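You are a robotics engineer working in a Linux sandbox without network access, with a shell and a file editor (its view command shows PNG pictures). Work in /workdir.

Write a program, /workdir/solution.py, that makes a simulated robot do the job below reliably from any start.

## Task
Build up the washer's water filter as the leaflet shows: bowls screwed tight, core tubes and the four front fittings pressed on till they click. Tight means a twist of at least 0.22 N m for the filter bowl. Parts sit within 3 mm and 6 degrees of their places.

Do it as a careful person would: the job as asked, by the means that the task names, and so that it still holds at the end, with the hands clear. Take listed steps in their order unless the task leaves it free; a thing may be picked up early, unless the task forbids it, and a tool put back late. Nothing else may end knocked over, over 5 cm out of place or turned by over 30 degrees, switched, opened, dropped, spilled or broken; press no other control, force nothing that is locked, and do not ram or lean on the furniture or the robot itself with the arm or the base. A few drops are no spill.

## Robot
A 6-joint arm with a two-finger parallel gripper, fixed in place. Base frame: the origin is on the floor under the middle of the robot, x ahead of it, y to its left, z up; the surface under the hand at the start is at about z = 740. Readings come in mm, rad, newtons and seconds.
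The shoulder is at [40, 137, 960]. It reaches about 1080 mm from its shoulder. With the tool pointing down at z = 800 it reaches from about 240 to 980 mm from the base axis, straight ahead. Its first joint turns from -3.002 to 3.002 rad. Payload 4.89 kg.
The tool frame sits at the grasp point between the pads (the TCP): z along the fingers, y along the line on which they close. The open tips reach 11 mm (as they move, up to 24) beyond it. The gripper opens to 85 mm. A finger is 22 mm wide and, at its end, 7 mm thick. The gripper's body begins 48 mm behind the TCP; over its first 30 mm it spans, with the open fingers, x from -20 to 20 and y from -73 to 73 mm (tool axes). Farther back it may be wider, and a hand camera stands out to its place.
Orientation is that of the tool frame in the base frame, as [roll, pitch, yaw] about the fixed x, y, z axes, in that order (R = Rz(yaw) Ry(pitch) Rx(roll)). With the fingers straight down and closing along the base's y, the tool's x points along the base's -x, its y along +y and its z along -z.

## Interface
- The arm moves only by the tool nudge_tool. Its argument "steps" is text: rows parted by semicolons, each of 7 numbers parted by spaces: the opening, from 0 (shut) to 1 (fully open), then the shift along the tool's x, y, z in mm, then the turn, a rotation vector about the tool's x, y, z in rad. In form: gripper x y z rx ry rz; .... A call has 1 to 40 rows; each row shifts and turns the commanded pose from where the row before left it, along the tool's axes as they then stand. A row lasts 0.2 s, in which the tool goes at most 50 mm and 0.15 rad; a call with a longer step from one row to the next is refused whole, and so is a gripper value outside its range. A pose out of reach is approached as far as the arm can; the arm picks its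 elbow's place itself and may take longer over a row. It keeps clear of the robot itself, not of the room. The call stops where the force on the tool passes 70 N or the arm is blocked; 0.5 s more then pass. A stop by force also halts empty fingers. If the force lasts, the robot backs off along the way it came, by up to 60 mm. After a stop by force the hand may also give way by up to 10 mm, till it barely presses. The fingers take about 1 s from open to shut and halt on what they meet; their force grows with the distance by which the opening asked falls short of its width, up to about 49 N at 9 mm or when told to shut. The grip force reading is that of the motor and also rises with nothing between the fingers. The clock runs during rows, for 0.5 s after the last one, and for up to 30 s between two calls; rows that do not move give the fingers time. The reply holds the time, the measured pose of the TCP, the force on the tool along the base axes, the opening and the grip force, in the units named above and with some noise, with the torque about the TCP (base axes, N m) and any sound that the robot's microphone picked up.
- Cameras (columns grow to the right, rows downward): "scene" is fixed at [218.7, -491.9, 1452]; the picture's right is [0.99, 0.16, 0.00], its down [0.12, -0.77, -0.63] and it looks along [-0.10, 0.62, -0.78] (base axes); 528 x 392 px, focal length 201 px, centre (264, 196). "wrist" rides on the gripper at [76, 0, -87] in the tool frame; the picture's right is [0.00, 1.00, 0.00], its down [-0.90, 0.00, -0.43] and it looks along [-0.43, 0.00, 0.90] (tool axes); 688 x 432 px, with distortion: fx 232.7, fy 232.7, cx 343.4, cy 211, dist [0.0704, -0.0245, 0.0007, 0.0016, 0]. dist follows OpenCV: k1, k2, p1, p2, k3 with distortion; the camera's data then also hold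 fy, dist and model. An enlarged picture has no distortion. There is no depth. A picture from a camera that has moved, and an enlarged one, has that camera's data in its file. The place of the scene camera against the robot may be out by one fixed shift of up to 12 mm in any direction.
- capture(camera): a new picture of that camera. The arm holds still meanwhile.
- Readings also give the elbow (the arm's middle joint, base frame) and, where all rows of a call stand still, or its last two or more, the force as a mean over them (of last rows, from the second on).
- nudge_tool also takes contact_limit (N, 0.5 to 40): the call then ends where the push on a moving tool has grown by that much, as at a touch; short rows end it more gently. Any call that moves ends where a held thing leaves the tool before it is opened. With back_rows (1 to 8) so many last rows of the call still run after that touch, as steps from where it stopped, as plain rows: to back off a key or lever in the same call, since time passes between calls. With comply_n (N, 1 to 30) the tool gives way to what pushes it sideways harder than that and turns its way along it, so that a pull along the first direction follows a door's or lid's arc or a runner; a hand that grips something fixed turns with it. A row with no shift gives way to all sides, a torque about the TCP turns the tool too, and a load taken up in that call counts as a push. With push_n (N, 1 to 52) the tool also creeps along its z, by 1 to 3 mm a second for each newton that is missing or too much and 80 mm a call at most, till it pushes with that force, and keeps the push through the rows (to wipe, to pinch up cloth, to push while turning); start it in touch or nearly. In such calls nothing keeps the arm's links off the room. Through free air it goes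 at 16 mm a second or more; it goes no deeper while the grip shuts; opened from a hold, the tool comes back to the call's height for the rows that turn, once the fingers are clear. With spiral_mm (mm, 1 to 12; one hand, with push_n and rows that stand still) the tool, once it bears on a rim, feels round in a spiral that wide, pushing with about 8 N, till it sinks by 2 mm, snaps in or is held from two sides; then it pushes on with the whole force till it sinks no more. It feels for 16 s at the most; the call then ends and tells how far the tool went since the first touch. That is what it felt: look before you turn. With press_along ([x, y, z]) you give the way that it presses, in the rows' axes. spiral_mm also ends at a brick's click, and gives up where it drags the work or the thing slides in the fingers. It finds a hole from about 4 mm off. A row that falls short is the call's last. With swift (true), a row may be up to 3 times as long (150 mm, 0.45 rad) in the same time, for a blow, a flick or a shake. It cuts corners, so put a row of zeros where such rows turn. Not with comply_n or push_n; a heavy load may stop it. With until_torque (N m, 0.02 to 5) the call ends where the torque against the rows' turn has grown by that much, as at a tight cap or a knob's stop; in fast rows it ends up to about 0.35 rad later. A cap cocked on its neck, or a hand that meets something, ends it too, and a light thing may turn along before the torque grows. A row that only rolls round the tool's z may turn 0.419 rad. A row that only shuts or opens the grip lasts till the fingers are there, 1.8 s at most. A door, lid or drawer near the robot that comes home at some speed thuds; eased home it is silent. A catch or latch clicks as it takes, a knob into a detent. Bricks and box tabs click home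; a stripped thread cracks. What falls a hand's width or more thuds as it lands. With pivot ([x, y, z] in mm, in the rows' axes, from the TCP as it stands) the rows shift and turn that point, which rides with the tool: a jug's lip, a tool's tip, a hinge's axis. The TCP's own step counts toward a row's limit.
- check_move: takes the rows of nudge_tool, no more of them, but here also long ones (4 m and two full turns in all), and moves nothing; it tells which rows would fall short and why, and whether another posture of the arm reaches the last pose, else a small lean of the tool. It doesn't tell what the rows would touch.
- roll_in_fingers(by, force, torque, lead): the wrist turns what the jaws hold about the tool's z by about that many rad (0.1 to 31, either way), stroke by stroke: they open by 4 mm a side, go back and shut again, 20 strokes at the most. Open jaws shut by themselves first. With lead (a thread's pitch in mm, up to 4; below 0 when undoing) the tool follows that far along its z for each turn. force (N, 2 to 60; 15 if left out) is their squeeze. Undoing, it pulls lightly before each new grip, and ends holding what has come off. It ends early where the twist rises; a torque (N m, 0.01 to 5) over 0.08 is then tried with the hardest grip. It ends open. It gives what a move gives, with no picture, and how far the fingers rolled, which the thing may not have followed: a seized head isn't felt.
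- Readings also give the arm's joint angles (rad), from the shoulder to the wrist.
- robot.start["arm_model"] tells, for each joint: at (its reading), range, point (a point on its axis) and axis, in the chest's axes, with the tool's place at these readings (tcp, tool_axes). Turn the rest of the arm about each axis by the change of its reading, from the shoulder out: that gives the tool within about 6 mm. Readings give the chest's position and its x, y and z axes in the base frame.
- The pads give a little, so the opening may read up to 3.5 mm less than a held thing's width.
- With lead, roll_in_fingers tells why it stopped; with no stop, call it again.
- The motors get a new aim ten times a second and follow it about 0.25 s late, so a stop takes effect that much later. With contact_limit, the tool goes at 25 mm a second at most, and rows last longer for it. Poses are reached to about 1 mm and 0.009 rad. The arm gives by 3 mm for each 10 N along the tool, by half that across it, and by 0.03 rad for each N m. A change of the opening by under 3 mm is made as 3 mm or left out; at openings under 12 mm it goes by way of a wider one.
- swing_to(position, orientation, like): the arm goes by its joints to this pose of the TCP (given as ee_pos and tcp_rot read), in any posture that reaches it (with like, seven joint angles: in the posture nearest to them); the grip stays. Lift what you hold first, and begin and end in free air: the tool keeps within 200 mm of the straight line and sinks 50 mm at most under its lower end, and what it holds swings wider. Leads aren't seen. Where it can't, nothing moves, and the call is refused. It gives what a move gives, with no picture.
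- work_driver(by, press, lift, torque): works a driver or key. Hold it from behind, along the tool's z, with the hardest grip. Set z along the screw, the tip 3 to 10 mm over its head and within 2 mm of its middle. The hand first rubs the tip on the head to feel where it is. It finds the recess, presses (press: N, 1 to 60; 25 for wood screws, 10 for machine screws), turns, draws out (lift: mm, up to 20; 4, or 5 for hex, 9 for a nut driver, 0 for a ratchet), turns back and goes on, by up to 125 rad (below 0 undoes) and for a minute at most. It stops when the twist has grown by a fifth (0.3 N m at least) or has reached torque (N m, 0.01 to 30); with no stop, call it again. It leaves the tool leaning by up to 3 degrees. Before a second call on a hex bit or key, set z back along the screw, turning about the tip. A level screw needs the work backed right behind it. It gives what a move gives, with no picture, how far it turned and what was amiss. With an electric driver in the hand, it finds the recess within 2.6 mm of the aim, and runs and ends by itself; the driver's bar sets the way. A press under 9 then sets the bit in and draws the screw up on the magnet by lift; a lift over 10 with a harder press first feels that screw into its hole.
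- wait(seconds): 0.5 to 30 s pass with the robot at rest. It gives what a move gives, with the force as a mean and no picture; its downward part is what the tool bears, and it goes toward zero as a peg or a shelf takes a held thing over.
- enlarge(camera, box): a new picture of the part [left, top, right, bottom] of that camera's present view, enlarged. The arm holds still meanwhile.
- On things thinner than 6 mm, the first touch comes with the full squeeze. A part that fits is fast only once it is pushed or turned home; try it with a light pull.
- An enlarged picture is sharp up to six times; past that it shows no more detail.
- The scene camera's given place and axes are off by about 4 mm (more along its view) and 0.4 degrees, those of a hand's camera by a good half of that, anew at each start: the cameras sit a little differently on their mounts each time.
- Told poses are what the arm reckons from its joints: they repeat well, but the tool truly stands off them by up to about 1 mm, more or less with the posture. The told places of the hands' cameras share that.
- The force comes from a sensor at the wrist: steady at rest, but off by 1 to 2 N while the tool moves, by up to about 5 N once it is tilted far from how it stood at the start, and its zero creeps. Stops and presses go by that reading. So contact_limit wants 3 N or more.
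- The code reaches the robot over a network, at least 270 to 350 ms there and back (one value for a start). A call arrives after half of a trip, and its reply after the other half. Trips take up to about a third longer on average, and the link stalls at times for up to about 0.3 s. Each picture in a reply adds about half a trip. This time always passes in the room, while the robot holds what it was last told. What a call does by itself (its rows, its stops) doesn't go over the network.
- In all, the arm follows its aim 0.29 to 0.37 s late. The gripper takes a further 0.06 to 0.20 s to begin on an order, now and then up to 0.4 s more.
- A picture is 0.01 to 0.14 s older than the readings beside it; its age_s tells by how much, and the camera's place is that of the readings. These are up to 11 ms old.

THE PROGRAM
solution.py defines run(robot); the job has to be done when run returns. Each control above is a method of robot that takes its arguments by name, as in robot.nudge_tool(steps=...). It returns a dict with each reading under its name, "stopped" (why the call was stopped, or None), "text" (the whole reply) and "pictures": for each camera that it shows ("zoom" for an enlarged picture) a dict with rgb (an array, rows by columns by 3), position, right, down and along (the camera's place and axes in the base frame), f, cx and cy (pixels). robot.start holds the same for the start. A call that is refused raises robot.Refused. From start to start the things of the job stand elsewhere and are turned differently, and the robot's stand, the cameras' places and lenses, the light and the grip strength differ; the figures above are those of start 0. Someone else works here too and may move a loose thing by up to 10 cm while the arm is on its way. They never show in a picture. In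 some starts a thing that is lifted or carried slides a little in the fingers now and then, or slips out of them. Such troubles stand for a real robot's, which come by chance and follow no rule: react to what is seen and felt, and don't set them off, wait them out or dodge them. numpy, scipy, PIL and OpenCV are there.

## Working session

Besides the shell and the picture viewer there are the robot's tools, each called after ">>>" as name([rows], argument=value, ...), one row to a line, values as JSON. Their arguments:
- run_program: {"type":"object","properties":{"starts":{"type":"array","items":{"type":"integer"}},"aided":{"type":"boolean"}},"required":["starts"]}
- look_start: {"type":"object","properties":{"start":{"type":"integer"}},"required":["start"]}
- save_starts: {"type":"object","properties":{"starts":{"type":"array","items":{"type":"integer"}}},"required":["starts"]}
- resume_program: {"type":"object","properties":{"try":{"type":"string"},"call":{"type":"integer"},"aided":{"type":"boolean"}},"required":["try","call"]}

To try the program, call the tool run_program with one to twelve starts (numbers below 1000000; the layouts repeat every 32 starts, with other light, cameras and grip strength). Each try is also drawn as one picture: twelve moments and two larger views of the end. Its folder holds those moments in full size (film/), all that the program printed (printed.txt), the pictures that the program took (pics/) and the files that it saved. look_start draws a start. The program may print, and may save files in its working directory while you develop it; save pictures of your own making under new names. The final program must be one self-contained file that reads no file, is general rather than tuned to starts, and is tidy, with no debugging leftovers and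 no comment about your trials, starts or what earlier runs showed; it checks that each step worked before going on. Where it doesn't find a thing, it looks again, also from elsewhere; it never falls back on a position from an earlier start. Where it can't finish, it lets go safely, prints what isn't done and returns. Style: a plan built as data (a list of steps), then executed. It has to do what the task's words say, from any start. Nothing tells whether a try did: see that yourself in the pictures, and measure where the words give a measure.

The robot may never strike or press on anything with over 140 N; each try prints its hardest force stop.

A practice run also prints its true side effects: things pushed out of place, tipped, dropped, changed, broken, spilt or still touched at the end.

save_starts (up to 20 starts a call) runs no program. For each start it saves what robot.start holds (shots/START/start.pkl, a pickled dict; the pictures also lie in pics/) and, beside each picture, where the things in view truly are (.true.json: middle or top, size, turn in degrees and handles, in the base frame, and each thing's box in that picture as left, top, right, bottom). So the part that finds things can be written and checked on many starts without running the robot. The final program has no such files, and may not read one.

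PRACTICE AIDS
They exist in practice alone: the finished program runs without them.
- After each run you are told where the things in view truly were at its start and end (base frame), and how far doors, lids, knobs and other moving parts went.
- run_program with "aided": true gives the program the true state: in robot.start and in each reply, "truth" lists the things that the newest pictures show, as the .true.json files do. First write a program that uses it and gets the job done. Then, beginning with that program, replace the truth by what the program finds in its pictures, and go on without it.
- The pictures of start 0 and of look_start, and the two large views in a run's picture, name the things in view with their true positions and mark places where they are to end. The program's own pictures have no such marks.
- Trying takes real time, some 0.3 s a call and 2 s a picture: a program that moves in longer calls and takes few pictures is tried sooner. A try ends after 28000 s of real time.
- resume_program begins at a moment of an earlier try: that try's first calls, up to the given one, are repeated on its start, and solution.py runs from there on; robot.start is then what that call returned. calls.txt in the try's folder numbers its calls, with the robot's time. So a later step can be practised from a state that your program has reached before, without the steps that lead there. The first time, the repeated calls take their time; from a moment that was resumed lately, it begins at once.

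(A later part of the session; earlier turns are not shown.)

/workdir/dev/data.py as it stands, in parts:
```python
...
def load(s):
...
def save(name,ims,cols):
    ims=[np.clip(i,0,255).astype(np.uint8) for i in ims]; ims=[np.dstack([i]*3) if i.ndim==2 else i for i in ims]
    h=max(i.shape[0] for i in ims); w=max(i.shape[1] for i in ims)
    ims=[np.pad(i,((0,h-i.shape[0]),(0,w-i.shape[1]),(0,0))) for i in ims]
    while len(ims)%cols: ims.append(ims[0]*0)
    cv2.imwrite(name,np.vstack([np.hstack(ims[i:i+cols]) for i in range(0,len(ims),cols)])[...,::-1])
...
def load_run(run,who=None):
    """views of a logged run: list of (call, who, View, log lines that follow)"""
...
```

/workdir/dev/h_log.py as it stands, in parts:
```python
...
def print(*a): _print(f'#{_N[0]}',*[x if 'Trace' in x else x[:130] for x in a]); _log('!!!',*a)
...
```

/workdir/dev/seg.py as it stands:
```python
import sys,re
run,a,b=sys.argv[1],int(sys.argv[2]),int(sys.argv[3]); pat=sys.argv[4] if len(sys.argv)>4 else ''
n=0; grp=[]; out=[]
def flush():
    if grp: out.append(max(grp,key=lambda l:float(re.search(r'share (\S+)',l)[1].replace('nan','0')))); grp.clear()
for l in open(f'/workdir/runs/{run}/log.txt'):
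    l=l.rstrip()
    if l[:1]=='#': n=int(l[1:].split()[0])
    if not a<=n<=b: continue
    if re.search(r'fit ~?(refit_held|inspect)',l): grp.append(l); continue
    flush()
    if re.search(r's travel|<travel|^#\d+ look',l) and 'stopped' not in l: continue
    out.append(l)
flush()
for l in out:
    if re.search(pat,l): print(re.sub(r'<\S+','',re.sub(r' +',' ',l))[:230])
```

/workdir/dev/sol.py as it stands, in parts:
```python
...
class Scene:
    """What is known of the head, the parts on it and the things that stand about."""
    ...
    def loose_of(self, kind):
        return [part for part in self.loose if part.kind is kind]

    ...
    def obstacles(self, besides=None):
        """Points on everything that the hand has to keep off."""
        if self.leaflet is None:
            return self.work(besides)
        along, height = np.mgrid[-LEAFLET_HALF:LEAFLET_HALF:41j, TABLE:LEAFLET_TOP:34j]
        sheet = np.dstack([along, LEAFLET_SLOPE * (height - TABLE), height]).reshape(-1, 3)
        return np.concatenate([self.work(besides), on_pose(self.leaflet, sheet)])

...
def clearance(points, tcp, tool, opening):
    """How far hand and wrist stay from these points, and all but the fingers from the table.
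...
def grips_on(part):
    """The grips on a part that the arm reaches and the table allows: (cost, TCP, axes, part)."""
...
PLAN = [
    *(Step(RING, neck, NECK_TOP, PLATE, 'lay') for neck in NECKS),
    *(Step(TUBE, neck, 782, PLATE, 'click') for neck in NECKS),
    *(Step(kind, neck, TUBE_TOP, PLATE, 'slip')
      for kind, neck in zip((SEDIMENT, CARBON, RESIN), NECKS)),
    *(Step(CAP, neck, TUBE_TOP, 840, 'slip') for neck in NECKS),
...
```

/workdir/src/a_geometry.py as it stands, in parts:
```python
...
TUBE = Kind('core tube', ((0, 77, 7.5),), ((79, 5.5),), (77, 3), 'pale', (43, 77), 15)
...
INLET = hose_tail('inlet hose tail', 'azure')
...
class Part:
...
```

>>> run_program(starts=[1,2,5,14], aided=true)

```text
start 1: the program ran to its end; ended at 3792 s after 1617 calls; force stops 0; side effects: none; picture: runs/034_start1/film.png
truly, at the start (base frame, mm): filter head middle [683.0, 328.0, 763.0], turned 68.0 degrees; seal ring middle [374.0, 587.0, 755.0], turned -45.0 degrees; sediment cartridge middle [651.0, 622.0, 780.0], turned -45.0 degrees; cartridge cap middle [477.0, 689.0, 752.0], turned -45.0 degrees; seal ring middle [435.0, 527.0, 755.0], turned -45.0 degrees; carbon cartridge middle [530.0, 742.0, 780.0], turned -45.0 degrees; cartridge cap middle [537.0, 629.0, 752.0], turned -45.0 degrees; seal ring middle [495.0, 467.0, 755.0], turned -45.0 degrees; resin cartridge middle [590.0, 682.0, 780.0], turned -45.0 degrees; cartridge cap middle [598.0, 569.0, 752.0], turned -45.0 degrees; core tube middle [428.0, 640.0, 784.0], turned -45.0 degrees; filter bowl middle [951.0, 301.0, 793.0], turned -45.0 degrees; core tube middle [488.0, 580.0, 784.0], turned -45.0 degrees; filter bowl middle [1011.0, 240.0, 793.0], turned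 -45.0 degrees; core tube middle [548.0, 520.0, 784.0], turned -45.0 degrees; filter bowl middle [1071.0, 180.0, 793.0], turned -45.0 degrees
truly, at the end (base frame, mm): filter head middle [680.0, 329.0, 763.0], turned 67.0 degrees; seal ring middle [687.0, 418.0, 772.0], turned 76.0 degrees; sediment cartridge middle [620.0, 262.0, 805.0], turned 69.0 degrees; cartridge cap middle [654.0, 341.0, 847.0], turned 63.0 degrees; carbon cartridge middle [655.0, 341.0, 805.0], turned 141.0 degrees; cartridge cap middle [620.0, 262.0, 847.0], turned 70.0 degrees; resin cartridge middle [688.0, 419.0, 805.0], turned 69.0 degrees; cartridge cap middle [688.0, 419.0, 847.0], turned -72.0 degrees; filter bowl middle [620.0, 263.0, 822.0], turned 92.0 degrees; filter bowl middle [654.0, 341.0, 822.0], turned 83.0 degrees; filter bowl middle [688.0, 419.0, 822.0], turned -173.0 degrees; inlet hose tail middle [680.0, 221.0, 796.0], turned 112.0 degrees; outlet hose tail middle [759.0, 404.0, 796.0], turned 102.0 degrees; pressure gauge middle [706.0, 281.0, 790.0], turned -106.0 degrees; shut-off wheel middle [733.0, 344.0, 789.0], turned 105.0 degrees; filter leaflet middle [903.0, 563.0, 873.0], turned -45.0 degrees
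#129 seal ring at +85 mm along the head: DROPPED
#289 core tube at +85 mm along the head: DROPPED
#412 carbon cartridge at +0 mm along the head: DROPPED
#493 carbon cartridge at +0 mm along the head: the carbon cartridge slipped from the fingers
#705 cartridge cap at +85 mm along the head: DROPPED
#938 filter bowl at +85 mm along the head: DROPPED
#1058 pressure gauge at -34 mm along the head: DROPPED
#1145 pressure gauge at -34 mm along the head: the pressure gauge is not where it was
#1268 pressure gauge at -34 mm along the head: the pressure gauge slipped from the fingers
#1492 outlet hose tail at +100 mm along the head: DROPPED
#1596 outlet hose tail at +100 mm along the head: not home yet
#1617 the filter is built up

start 2: the program ran to its end; ended at 1415 s after 637 calls; force stops 0; side effects: none; picture: runs/034_start2/film.png
truly, at the start (base frame, mm): filter head middle [668.0, 180.0, 763.0], turned -146.0 degrees; seal ring middle [374.0, 445.0, 755.0], turned -45.0 degrees; sediment cartridge middle [651.0, 481.0, 780.0], turned -45.0 degrees; cartridge cap middle [477.0, 548.0, 752.0], turned -45.0 degrees; seal ring middle [435.0, 385.0, 755.0], turned -45.0 degrees; carbon cartridge middle [530.0, 601.0, 780.0], turned -45.0 degrees; cartridge cap middle [537.0, 488.0, 752.0], turned -45.0 degrees; seal ring middle [495.0, 325.0, 755.0], turned -45.0 degrees; resin cartridge middle [590.0, 541.0, 780.0], turned -45.0 degrees; cartridge cap middle [598.0, 428.0, 752.0], turned -45.0 degrees; core tube middle [428.0, 498.0, 784.0], turned -45.0 degrees; filter bowl middle [951.0, 159.0, 793.0], turned -45.0 degrees; core tube middle [488.0, 438.0, 784.0], turned -45.0 degrees; filter bowl middle [1011.0, 99.0, 793.0], turned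 -45.0 degrees; core tube middle [548.0, 378.0, 784.0], turned -45.0 degrees; filter bowl middle [1071.0, 39.0, 793.0], turned -45.0 degrees
truly, at the end (base frame, mm): filter head middle [668.0, 180.0, 763.0], turned -146.0 degrees; seal ring middle [614.0, 110.0, 772.0], turned -144.0 degrees; sediment cartridge middle [651.0, 481.0, 780.0], turned -45.0 degrees; cartridge cap middle [477.0, 548.0, 752.0], turned -45.0 degrees; seal ring middle [755.0, 204.0, 772.0], turned -148.0 degrees; carbon cartridge middle [530.0, 601.0, 780.0], turned -45.0 degrees; cartridge cap middle [537.0, 488.0, 752.0], turned -45.0 degrees; seal ring middle [684.0, 157.0, 772.0], turned -34.0 degrees; resin cartridge middle [590.0, 541.0, 780.0], turned -45.0 degrees; cartridge cap middle [597.0, 428.0, 752.0], turned -45.0 degrees; core tube middle [428.0, 498.0, 784.0], turned -45.0 degrees; filter bowl middle [951.0, 159.0, 793.0], turned -45.0 degrees; core tube middle [600.0, 388.0, 753.0], turned -33.0 degrees; filter bowl middle [1011.0, 99.0, 793.0], turned -45.0 degrees; core tube middle [548.0, 378.0, 784.0], turned -45.0 degrees; filter bowl middle [1071.0, 39.0, 793.0], turned -45.0 degrees
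#96 seal ring at +0 mm along the head: DROPPED
#227 core tube at -85 mm along the head: DROPPED
#299 core tube at -85 mm along the head: no way to take the core tube
#356 core tube at -85 mm along the head: no way to take the core tube
#412 core tube at -85 mm along the head: no way to take the core tube
#470 core tube at -85 mm along the head: no way to take the core tube
#524 core tube at -85 mm along the head: no way to take the core tube
#580 core tube at -85 mm along the head: no way to take the core tube
#635 core tube at -85 mm along the head: no way to take the core tube
#637 not done: core tube at -85 mm along the head; core tube at +0 mm along the head; core tube at +85 mm along the head; sediment cart

start 5: the program ran to its end; ended at 3316 s after 1500 calls; force stops 0; side effects: none; picture: runs/034_start5/film.png
truly, at the start (base frame, mm): filter head middle [722.0, 377.0, 763.0], turned -45.0 degrees; seal ring middle [374.0, 587.0, 755.0], turned -45.0 degrees; sediment cartridge middle [651.0, 622.0, 780.0], turned -45.0 degrees; cartridge cap middle [477.0, 689.0, 752.0], turned -45.0 degrees; seal ring middle [435.0, 527.0, 755.0], turned -45.0 degrees; carbon cartridge middle [530.0, 742.0, 780.0], turned -45.0 degrees; cartridge cap middle [537.0, 629.0, 752.0], turned -45.0 degrees; seal ring middle [495.0, 467.0, 755.0], turned -45.0 degrees; resin cartridge middle [590.0, 682.0, 780.0], turned -45.0 degrees; cartridge cap middle [598.0, 569.0, 752.0], turned -45.0 degrees; core tube middle [428.0, 640.0, 784.0], turned -45.0 degrees; filter bowl middle [951.0, 301.0, 793.0], turned -45.0 degrees; core tube middle [488.0, 580.0, 784.0], turned -45.0 degrees; filter bowl middle [1011.0, 240.0, 793.0], turned -45.0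 degrees; core tube middle [548.0, 520.0, 784.0], turned -45.0 degrees; filter bowl middle [1071.0, 180.0, 793.0], turned -45.0 degrees
truly, at the end (base frame, mm): filter head middle [722.0, 378.0, 763.0], turned -45.0 degrees; seal ring middle [802.0, 337.0, 772.0], turned -118.0 degrees; sediment cartridge middle [682.0, 457.0, 805.0], turned -43.0 degrees; cartridge cap middle [802.0, 338.0, 847.0], turned -48.0 degrees; seal ring middle [741.0, 398.0, 772.0], turned -42.0 degrees; carbon cartridge middle [742.0, 398.0, 805.0], turned -48.0 degrees; cartridge cap middle [742.0, 397.0, 847.0], turned 61.0 degrees; resin cartridge middle [802.0, 338.0, 805.0], turned -135.0 degrees; cartridge cap middle [682.0, 457.0, 847.0], turned -36.0 degrees; filter bowl middle [681.0, 457.0, 822.0], turned -12.0 degrees; filter bowl middle [742.0, 398.0, 822.0], turned -15.0 degrees; filter bowl middle [802.0, 338.0, 822.0], turned 80.0 degrees; inlet hose tail middle [743.0, 238.0, 750.0], turned -178.0 degrees; outlet hose tail middle [986.0, 117.0, 767.0], turned -45.0 degrees; pressure gauge middle [668.0, 371.0, 790.0], turned 2.0 degrees; shut-off wheel middle [716.0, 323.0, 789.0], turned -12.0 degrees
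#151 seal ring at +85 mm along the head: DROPPED
#279 core tube at +0 mm along the head: DROPPED
#466 resin cartridge at +85 mm along the head: DROPPED
#609 cartridge cap at +0 mm along the head: DROPPED
#827 filter bowl at +85 mm along the head: DROPPED
#979 shut-off wheel at +34 mm along the head: DROPPED
#1101 inlet hose tail at -100 mm along the head: DROPPED
#1159 inlet hose tail at -100 mm along the head: no way to take the inlet hose tail
#1215 inlet hose tail at -100 mm along the head: no way to take the inlet hose tail
#1271 inlet hose tail at -100 mm along the head: no way to take the inlet hose tail
#1328 inlet hose tail at -100 mm along the head: no way to take the inlet hose tail
#1387 inlet hose tail at -100 mm along the head: no way to take the inlet hose tail
#1442 inlet hose tail at -100 mm along the head: no way to take the inlet hose tail
#1497 inlet hose tail at -100 mm along the head: no way to take the inlet hose tail
#1500 not done: inlet hose tail at -100 mm along the head; outlet hose tail at +100 mm along the head

start 14: the program ran to its end; ended at 3046 s after 1413 calls; force stops 0; side effects: none; picture: runs/034_start14/film.png
truly, at the start (base frame, mm): filter head middle [594.0, 365.0, 763.0], turned 43.0 degrees; seal ring middle [304.0, 587.0, 755.0], turned -45.0 degrees; sediment cartridge middle [580.0, 622.0, 780.0], turned -45.0 degrees; cartridge cap middle [407.0, 689.0, 752.0], turned -45.0 degrees; seal ring middle [364.0, 527.0, 755.0], turned -45.0 degrees; carbon cartridge middle [460.0, 742.0, 780.0], turned -45.0 degrees; cartridge cap middle [467.0, 629.0, 752.0], turned -45.0 degrees; seal ring middle [424.0, 467.0, 755.0], turned -45.0 degrees; resin cartridge middle [520.0, 682.0, 780.0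], turned -45.0 degrees; cartridge cap middle [527.0, 569.0, 752.0], turned -45.0 degrees; core tube middle [357.0, 640.0, 784.0], turned -45.0 degrees; filter bowl middle [880.0, 301.0, 793.0], turned -45.0 degrees; core tube middle [417.0, 580.0, 784.0], turned -45.0 degrees; filter bowl middle [940.0, 240.0, 793.0], turned -45.0 degrees; core tube middle [477.0, 520.0, 784.0], turned -45.0 degrees; filter bowl middle [1001.0, 180.0, 793.0], turned -45.0 degrees
truly, at the end (base frame, mm): filter head middle [595.0, 357.0, 763.0], turned 36.0 degrees; seal ring middle [647.0, 428.0, 772.0], turned 29.0 degrees; sediment cartridge middle [510.0, 329.0, 805.0], turned 39.0 degrees; cartridge cap middle [648.0, 429.0, 847.0], turned 29.0 degrees; carbon cartridge middle [579.0, 380.0, 805.0], turned 22.0 degrees; cartridge cap middle [579.0, 380.0, 847.0], turned 33.0 degrees; resin cartridge middle [648.0, 429.0, 805.0], turned 32.0 degrees; cartridge cap middle [510.0, 330.0, 847.0], turned 51.0 degrees; filter bowl middle [510.0, 330.0, 822.0], turned 132.0 degrees; filter bowl middle [579.0, 379.0, 822.0], turned 63.0 degrees; filter bowl middle [648.0, 429.0, 822.0], turned 68.0 degrees; inlet hose tail middle [539.0, 263.0, 796.0], turned 52.0 degrees; outlet hose tail middle [701.0, 380.0, 796.0], turned 81.0 degrees; pressure gauge middle [593.0, 302.0, 790.0], turned 97.0 degrees; shut-off wheel middle [648.0, 342.0, 789.0], turned 75.0 degrees; filter leaflet middle [832.0, 563.0, 873.0], turned -45.0 degrees
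#99 seal ring at +0 mm along the head: DROPPED
#165 seal ring at +0 mm along the head: the seal ring slipped from the fingers
#293 core tube at -85 mm along the head: DROPPED
#390 core tube at +0 mm along the head: the core tube slipped from the fingers
#542 carbon cartridge at +0 mm along the head: DROPPED
#737 cartridge cap at +85 mm along the head: DROPPED
#831 filter bowl at -85 mm along the head: DROPPED
#1027 pressure gauge at -34 mm along the head: DROPPED
#1207 inlet hose tail at -100 mm along the head: DROPPED
#1292 inlet hose tail at -100 mm along the head: the inlet hose tail is not where it was
#1413 the filter is built up
```

```bash
cd /workdir; cat > /tmp/t_noway.py <<'E'
import sys; sys.path.insert(0,'/workdir/dev')
from data import *
def scene_at(run,call):
    S=pickle.load(open(f'/workdir/runs/{run}/states.pkl','rb')); st=S[max(k for k in S if k<=call)]
    sc=Scene(); sc.head=np.array(st['head']); sc.mounted=[PLAN[i] for i in st['mounted']]; sc.loose=[Part(KN[n],np.array(f),np.array(a)) for n,f,a in st['loose']]
    sc.bare=np.array(st['bare']); vars(sc).update(st['extra']); return sc
if __name__=='__main__':
  ims=[]
  for run,call,kind in (('034_start2',299,TUBE),('034_start5',1159,INLET)):
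    sc=scene_at(run,call); p=max(sc.loose_of(kind),key=lambda p:p.lean); print(p.foot,p.axes[:,2],p.bottom)
    pts=sc.obstacles(p); G=sorted(grips_on(p),key=lambda g:g[0]); print(len(G),[round(clearance(pts,t,a,kind.opening),1) for c,t,a,w in G][:60])
    V=load_run(run,lambda n,w,r:call-30<n<=call and w=='examine')
    ims+=[cv2.resize(v.raw,(480,300)) for n,w,v,r in V[-4:]]
  save('/tmp/v.png',ims,4)
E
python /tmp/t_noway.py
```

```text
[578.09 355.29 752.36] [0.55 0.84 0.  ] 744.8640492435128
366 [np.float64(0.0), np.float64(0.0), np.float64(0.0), np.float64(0.0), np.float64(0.0), np.float64(0.0), np.float64(0.0), np.float64(0.0), np.float64(0.0), np.float64(0.0), np.float64(0.0), np.float64(0.0), np.float64(-0.7), np.float64(0.0), np.float64(0.0), np.float64(0.0), np.float64(0.0), np.float64(0.0), np.float64(0.0), np.float64(-0.8), np.float64(0.0), np.float64(0.0), np.float64(-1.0), np.float64(-2.5), np.float64(0.0), np.float64(-19.9), np.float64(0.0), np.float64(0.0), np.float64(0.0), np.float64(0.0), np.float64(-0.9), np.float64(0.0), np.float64(-7.0), np.float64(0.0), np.float64(0.0), np.float64(-7.0), np.float64(0.0), np.float64(-20.0), np.float64(0.0), np.float64(0.0), np.float64(0.0), np.float64(0.0), np.float64(-7.0), np.float64(0.0), np.float64(0.0), np.float64(-7.0), np.float64(0.0), np.float64(0.0), np.float64(-11.1), np.float64(0.0), np.float64(0.0), np.float64(0.0), np.float64(0.0), np.float64(-7.1), np.float64(-13.0), np.float64(-7.1), np.float64(0.0), np.float64(-26.1), np.float64(0.0), np.float64(0.0)]
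[757.51 222.29 755.84] [-0.65  0.7  -0.29] 737.7308607165373
126 [np.float64(-4.4), np.float64(-22.9), np.float64(-10.5), np.float64(-10.5), np.float64(-29.0), np.float64(-29.0), np.float64(0.0), np.float64(0.0), np.float64(0.0), np.float64(0.0), np.float64(0.0), np.float64(0.0), np.float64(0.0), np.float64(0.0), np.float64(0.0), np.float64(0.0), np.float64(0.0), np.float64(0.0), np.float64(0.0), np.float64(0.0), np.float64(0.0), np.float64(0.0), np.float64(0.0), np.float64(0.0), np.float64(0.0), np.float64(0.0), np.float64(0.0), np.float64(0.0), np.float64(0.0), np.float64(0.0), np.float64(0.0), np.float64(0.0), np.float64(0.0), np.float64(0.0), np.float64(0.0), np.float64(0.0), np.float64(0.0), np.float64(0.0), np.float64(0.0), np.float64(0.0), np.float64(0.0), np.float64(0.0), np.float64(0.0), np.float64(0.0), np.float64(0.0), np.float64(0.0), np.float64(0.0), np.float64(0.0), np.float64(0.0), np.float64(0.0), np.float64(0.0), np.float64(0.0), np.float64(0.0), np.float64(0.0), np.float64(0.0), np.float64(0.0), np.float64(0.0), np.float64(0.0), np.float64(0.0), np.float64(0.0)]
```

View /tmp/v.png

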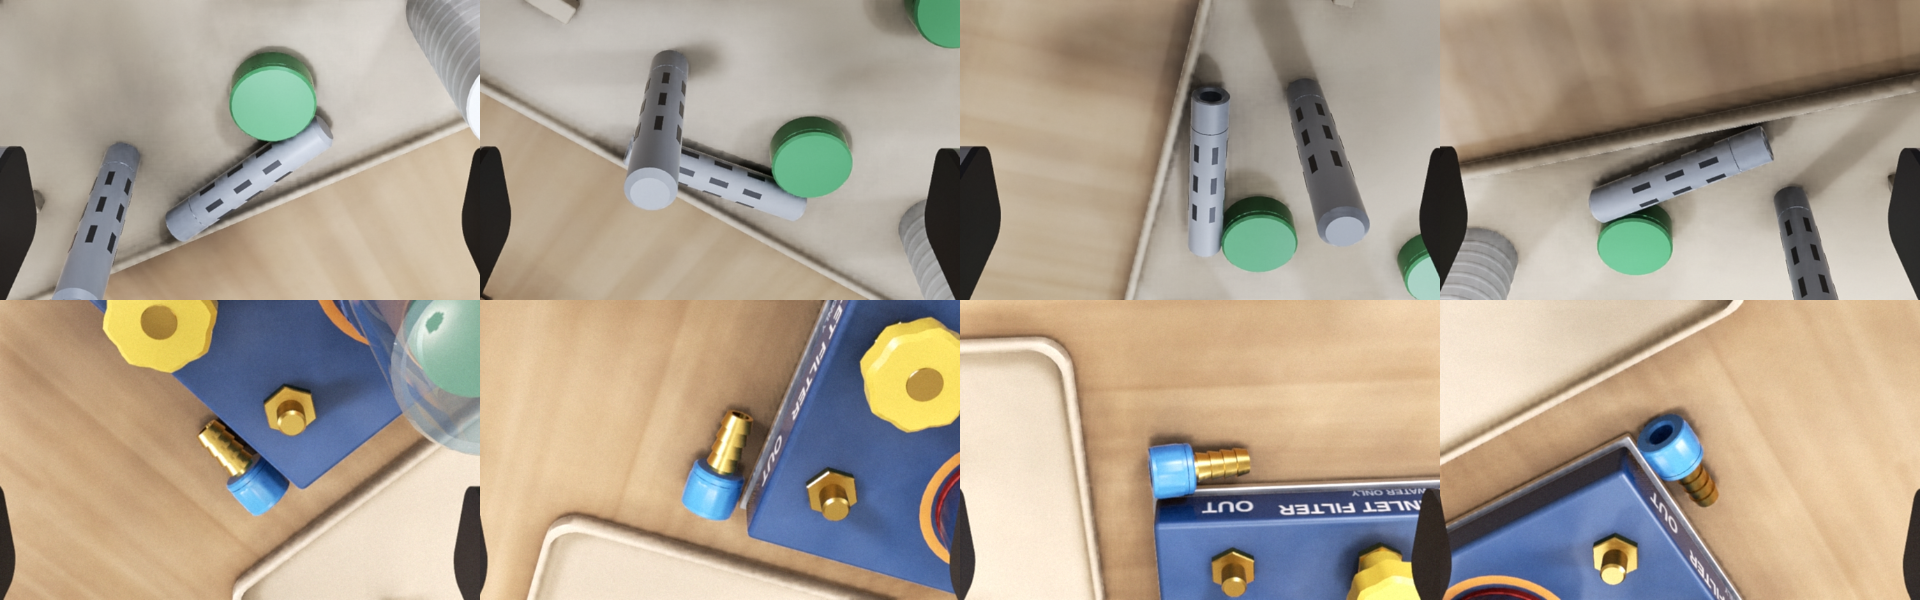

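```bash
cd /workdir && P='strays|grasp|!!!|put_down|clasp|refit_loose|=====|left the|thud| grip |TOUCH'; python dev/seg.py 034_start1 465 494 "$P" | cut -c1-200; echo; python dev/seg.py 034_start1 1110 1300 "$P"| cut -c1-200; echo; python dev/seg.py 034_start14 150 166 "$P"| cut -c1-200; echo;  python dev/seg.py 034_start14 380 391 "$P"| cut -c1-200; echo; python dev/seg.py 034_start14 1255 1293 "$P"| cut -c1-200
```

```text
 strays carbon cartridge [(0.18, 1045.0, 215.0, 776.0, 125), (0.04, 1030.0, 189.0, 775.0, 159)] true-est [-456.84 295.94 -9.88] tilt 98
 strays carbon cartridge [(0.69, 588.0, 512.0, 766.0, 98), (0.05, 585.0, 487.0, 757.0, 91), (0.02, 560.0, 552.0, 775.0, 176), (0.02, 559.0, 553.0, 780.0, 4)] true-est [ 0.02 -0.61 -0.14] tilt 98
 strays cartridge cap [(0.74, 615.0, 601.0, 751.0, 178), (0.71, 615.0, 601.0, 751.0, 178), (0.71, 615.0, 601.0, 751.0, 178), (0.08, 466.0, 672.0, 775.0, 71)] true-est [-0.61 -0.63 1.05] tilt 0
 strays cartridge cap [(0.81, 615.0, 601.0, 751.0, 180), (0.79, 615.0, 601.0, 751.0, 180), (0.79, 615.0, 601.0, 751.0, 180), (0.09, 539.0, 637.0, 775.0, 131)] true-est [-0.62 -0.51 1.31] tilt 0
 grasp carbon cartridge part lean 98 tilt -60 hand lean 38 roll 1.8 room 15.0
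 fit refit_loose carbon cartridge [609.88 484.66 770.92] moved [ 0.03 -0.05 0. ] lean 97.9 share 0.84 col 1.00 true-est [-21.88 26.34 -29.92] tilt 98
 fit refit_loose carbon cartridge [610.19 484.25 770.95] moved [ 0.3 -0.42 0.03] lean 97.9 share 0.80 col 1.00 true-est [-22.19 26.75 -29.95] tilt 98
 fit refit_loose carbon cartridge [609.95 484.18 770.99] moved [-0.24 -0.06 0.04] lean 97.9 share 0.77 col 0.80 true-est [-21.95 26.82 -29.99] tilt 98
#491 1045s grip [570.6, 532.9, 779.6] F [-0.6, 2.1, -1.1] o 33.1
#493 1049s travel [570.6, 530.5, 963.4] F [-0.7, 1.4, -1.2] o 0.0 stopped in row 5: the held thing left the tool; the commanded pose is now the measured one
!!! carbon cartridge at +0 mm along the head: the carbon cartridge slipped from the fingers

 strays pressure gauge [(0.38, 816.0, 90.0, 765.0, 163), (0.38, 816.0, 90.0, 765.0, 164), (0.0, 736.0, 171.0, 760.0, 157)]
 grasp pressure gauge part lean 163 tilt -146 hand lean 17 roll -0.9 room 15.0
 fit refit_loose pressure gauge [819.19 93.2 780.57] moved [-0.45 0.36 0. ] lean 163.5 share 0.74 col 0.16
 fit refit_loose pressure gauge [819.53 93.25 780.58] moved [0.33 0.04 0. ] lean 163.5 share 0.77 col 0.17
 fit refit_loose pressure gauge [819.37 93.29 780.58] moved [-0.15 0.05 0.01] lean 163.5 share 0.72 col 0.00
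#1126 2710s grip [808.0, 83.3, 778.7] F [-1.9, 0.2, 2.4] o 40.3
#1129 2724s lower [760.0, 13.6, 773.7] F [-3.4, -1.1, 1.2] o 40.3 stopped in row 21: TOUCH
#1130 2725s let_go [758.8, 14.2, 773.9] F [-3.8, -0.7, 0.4] o 40.3
#1131 2726s grip [758.8, 14.2, 773.9] F [-3.9, -1.0, 0.2] o 50.9
#1132 2729s put_down [758.6, 14.0, 823.9] F [-3.7, -0.9, 0.0] o 50.9
 strays pressure gauge [(0.4, 756.0, 23.0, 760.0, 90), (0.39, 756.0, 23.0, 760.0, 90), (0.08, 753.0, 27.0, 754.0, 5), (0.05, 747.0, 41.0, 763.0, 17)]
 grasp pressure gauge part lean 90 tilt -60 hand lean 30 roll 1.2 room 15.0
 fit refit_loose pressure gauge [761.68 7.78 760.03] moved [ 0.21 -0.41 -0. ] lean 90.1 share 0.73 col 0.46
 fit refit_loose pressure gauge [761.5 7.88 760.03] moved [-0.18 0.1 -0. ] lean 90.1 share 0.07 col 0.00
!!! pressure gauge at -34 mm along the head: the pressure gauge is not where it was
 strays pressure gauge [(0.16, 893.0, 414.0, 758.0, 50), (0.14, 724.0, -51.0, 757.0, 164), (0.13, 706.0, 596.0, 778.0, 61), (0.11, 908.0, 389.0, 760.0, 34)]
 strays pressure gauge [(0.11, 959.0, 373.0, 783.0, 103), (0.05, 902.0, 421.0, 756.0, 71), (0.03, 891.0, 431.0, 761.0, 8), (0.03, 889.0, 432.0, 763.0, 7)]
 strays pressure gauge [(0.39, 724.0, -53.0, 756.0, 180)]
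 grasp pressure gauge part lean 180 tilt -146 hand lean 34 roll 0.0 room 15.0
 fit refit_loose pressure gauge [724.18 -53.04 771.8 ] moved [ 0.31 -0.11 -0. ] lean 180.0 share 0.78 col 0.24
 fit refit_loose pressure gauge [723.71 -53.01 771.8 ] moved [-0.47 0.03 0. ] lean 180.0 share 0.85 col 0.25
 fit refit_loose pressure gauge [723.9 -53.45 771.8 ] moved [ 0.2 -0.44 0.01] lean 180.0 share 0.74 col 0.12
#1219 2940s grip [710.4, -49.2, 765.2] F [-1.4, 0.3, -0.5] o 40.7
#1223 2954s lower [659.2, -20.0, 774.4] F [-2.2, 0.1, 0.2] o 40.7 stopped in row 21: TOUCH
#1224 2956s grip [659.2, -20.1, 774.4] F [-2.5, -0.1, -0.1] o 51.3
#1225 2958s put_down [659.2, -20.0, 824.6] F [-2.8, 0.3, -0.7] o 51.3
 strays pressure gauge [(0.31, 652.0, -14.0, 761.0, 90), (0.31, 652.0, -14.0, 761.0, 90), (0.06, 648.0, -13.0, 753.0, 10), (0.05, 638.0, -10.0, 753.0, 20)]
 grasp pressure gauge part lean 90 tilt -60 hand lean 30 roll 0.0 room 15.0
 fit refit_loose pressure gauge [667.48 -18.46 760.85] moved [ 0.18 0.15 -0. ] lean 90.2 share 0.69 col 0.29
 fit refit_loose pressure gauge [667.49 -18.63 760.87] moved [ 0.01 -0.17 0.01] lean 90.2 share 0.82 col 0.10
 fit refit_loose pressure gauge [666.8 -18.79 760.9 ] moved [-0.69 -0.16 0.03] lean 90.2 share 0.89 col 0.00
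#1243 3001s grip [632.2, -9.0, 777.9] F [-1.5, 0.4, -1.1] o 39.9
#1246 3014s lower [648.8, -13.7, 776.6] F [-2.8, 0.1, 0.5] o 39.9 stopped in row 20: TOUCH
#1247 3016s grip [648.8, -13.8, 776.5] F [-2.9, -0.3, -0.4] o 50.9
#1248 3018s put_down [648.9, -13.8, 801.8] F [-2.7, 0.0, -0.8] o 50.9
 strays pressure gauge [(0.45, 632.0, -9.0, 755.0, 2), (0.42, 632.0, -9.0, 755.0, 2), (0.42, 633.0, -9.0, 755.0, 2), (0.14, 628.0, -18.0, 753.0, 66)]
 grasp pressure gauge part lean 0 tilt -0 hand lean 0 roll -0.0 room 15.0
 fit refit_loose pressure gauge [632.45 -9.19 739.99] moved [ 0.21 -0.91 -0.01] lean 0.0 share 0.76 col 0.95
 fit refit_loose pressure gauge [632.52 -9.34 739.99] moved [ 0.07 -0.16 -0. ] lean 0.0 share 0.84 col 0.94
 fit refit_loose pressure gauge [632.63 -9.47 739.99] moved [ 0.11 -0.12 0.01] lean 0.0 share 0.87 col 0.92
#1266 3058s grip [632.4, -9.6, 777.9] F [-1.7, 0.3, -0.7] o 40.3
#1268 3064s travel [661.0, 102.3, 953.8] F [-1.8, 0.5, -1.2] o 0.0 heard: thud | stopped in row 13: the held thing left the tool; the commanded pose is now the measured one
!!! pressure gauge at -34 mm along the head: the pressure gauge slipped from the fingers

 strays seal ring [(0.79, 446.0, 487.0, 752.0, 171), (0.77, 446.0, 487.0, 752.0, 171), (0.77, 446.0, 487.0, 752.0, 171), (0.77, 446.0, 487.0, 752.0, 171)] true-est [-0.01 -0.19 -0.96] tilt 171
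 grasp seal ring part lean 9 tilt 0 hand lean 9 roll -0.0 room 2.7
 fit refit_loose seal ring [445.49 486.56 749.49] moved [-0.23 -0.36 0. ] lean 9.0 share 0.86 col 1.00 true-est [ 0.51 0.44 -5.49] tilt 171
 fit refit_loose seal ring [445.5 486.47 749.49] moved [ 0.01 -0.09 -0. ] lean 9.0 share 0.90 col 1.00 true-est [ 0.5 0.53 -5.49] tilt 171
 fit refit_loose seal ring [445.57 486.59 749.49] moved [ 0.07 0.12 -0. ] lean 9.0 share 0.85 col 1.00 true-est [ 0.43 0.41 -5.49] tilt 171
#163 317s grip [431.7, 506.8, 772.7] F [-0.5, 0.0, 0.5] o 8.0
#165 323s travel [541.2, 385.4, 925.0] F [-0.2, 0.1, 0.9] o 0.0 heard: thud | stopped in row 15: the held thing left the tool; the commanded pose is now the measured one
!!! seal ring at +0 mm along the head: the seal ring slipped from the fingers

 fit refit_loose core tube [417.01 580.09 745. ] moved [-0.3 -0.04 0. ] lean 0.0 share 0.79 col 1.00 true-est [-0.01 -0.09 -0. ] tilt 0
 fit refit_loose core tube [417.27 579.81 745. ] moved [ 0.26 -0.28 -0. ] lean 0.0 share 0.80 col 1.00 true-est [-0.27 0.19 0. ] tilt 0
 fit refit_loose core tube [417.03 580.06 744.99] moved [-0.24 0.25 -0. ] lean 0.0 share 0.91 col 0.00 true-est [-0.03 -0.06 0.01] tilt 0
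#388 758s grip [417.5, 580.1, 812.3] F [-0.4, 0.4, 0.5] o 14.8
#390 761s travel [417.0, 579.7, 942.6] F [-0.4, 0.5, 0.1] o 0.0 stopped in row 4: the held thing left the tool; the commanded pose is now the measured one
!!! core tube at +0 mm along the head: the core tube slipped from the fingers

 strays inlet hose tail [(0.31, 701.0, 154.0, 755.0, 101), (0.11, 715.0, 155.0, 766.0, 6), (0.11, 715.0, 155.0, 767.0, 7), (0.0, 685.0, 153.0, 760.0, 12)]
 strays inlet hose tail [(0.36, 701.0, 154.0, 755.0, 98), (0.1, 713.0, 154.0, 767.0, 3), (0.09, 715.0, 148.0, 767.0, 16), (0.0, 690.0, 157.0, 759.0, 11)]
 grasp inlet hose tail part lean 98 tilt -60 hand lean 37 roll -0.1 room 15.0
 fit refit_loose inlet hose tail [723.63 155.62 757.83] moved [0.37 0.14 0. ] lean 97.5 share 0.57 col 0.94
 fit refit_loose inlet hose tail [723.98 155.37 757.85] moved [ 0.35 -0.24 0.01] lean 97.5 share 0.80 col 0.76
 fit refit_loose inlet hose tail [724.31 155.51 757.86] moved [0.33 0.13 0.02] lean 97.5 share 0.80 col 0.39
#1274 2776s grip [697.6, 153.2, 772.2] F [0.8, 2.3, -0.5] o 22.4
#1277 2789s lower [640.5, 113.5, 764.6] F [3.1, -0.4, 2.5] o 22.4 stopped in row 21: TOUCH
#1278 2790s grip [640.6, 113.5, 764.6] F [3.2, -0.5, 2.2] o 33.2
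#1279 2792s put_down [640.8, 113.5, 814.9] F [3.9, -0.7, 1.7] o 33.2
 strays inlet hose tail [(0.58, 624.0, 114.0, 762.0, 0), (0.58, 624.0, 114.0, 762.0, 0), (0.57, 624.0, 114.0, 762.0, 0), (0.0, 700.0, 121.0, 761.0, 6)]
 grasp inlet hose tail part lean 0 tilt -0 hand lean 0 roll -0.0 room 15.0
 fit refit_loose inlet hose tail [624.61 114.32 740. ] moved [ 0.34 0.07 -0. ] lean 0.0 share 0.75 col 0.54
 fit refit_loose inlet hose tail [625.06 115.17 740. ] moved [0.45 0.85 0. ] lean 0.0 share 0.04 col 0.00
!!! inlet hose tail at -100 mm along the head: the inlet hose tail is not where it was
```

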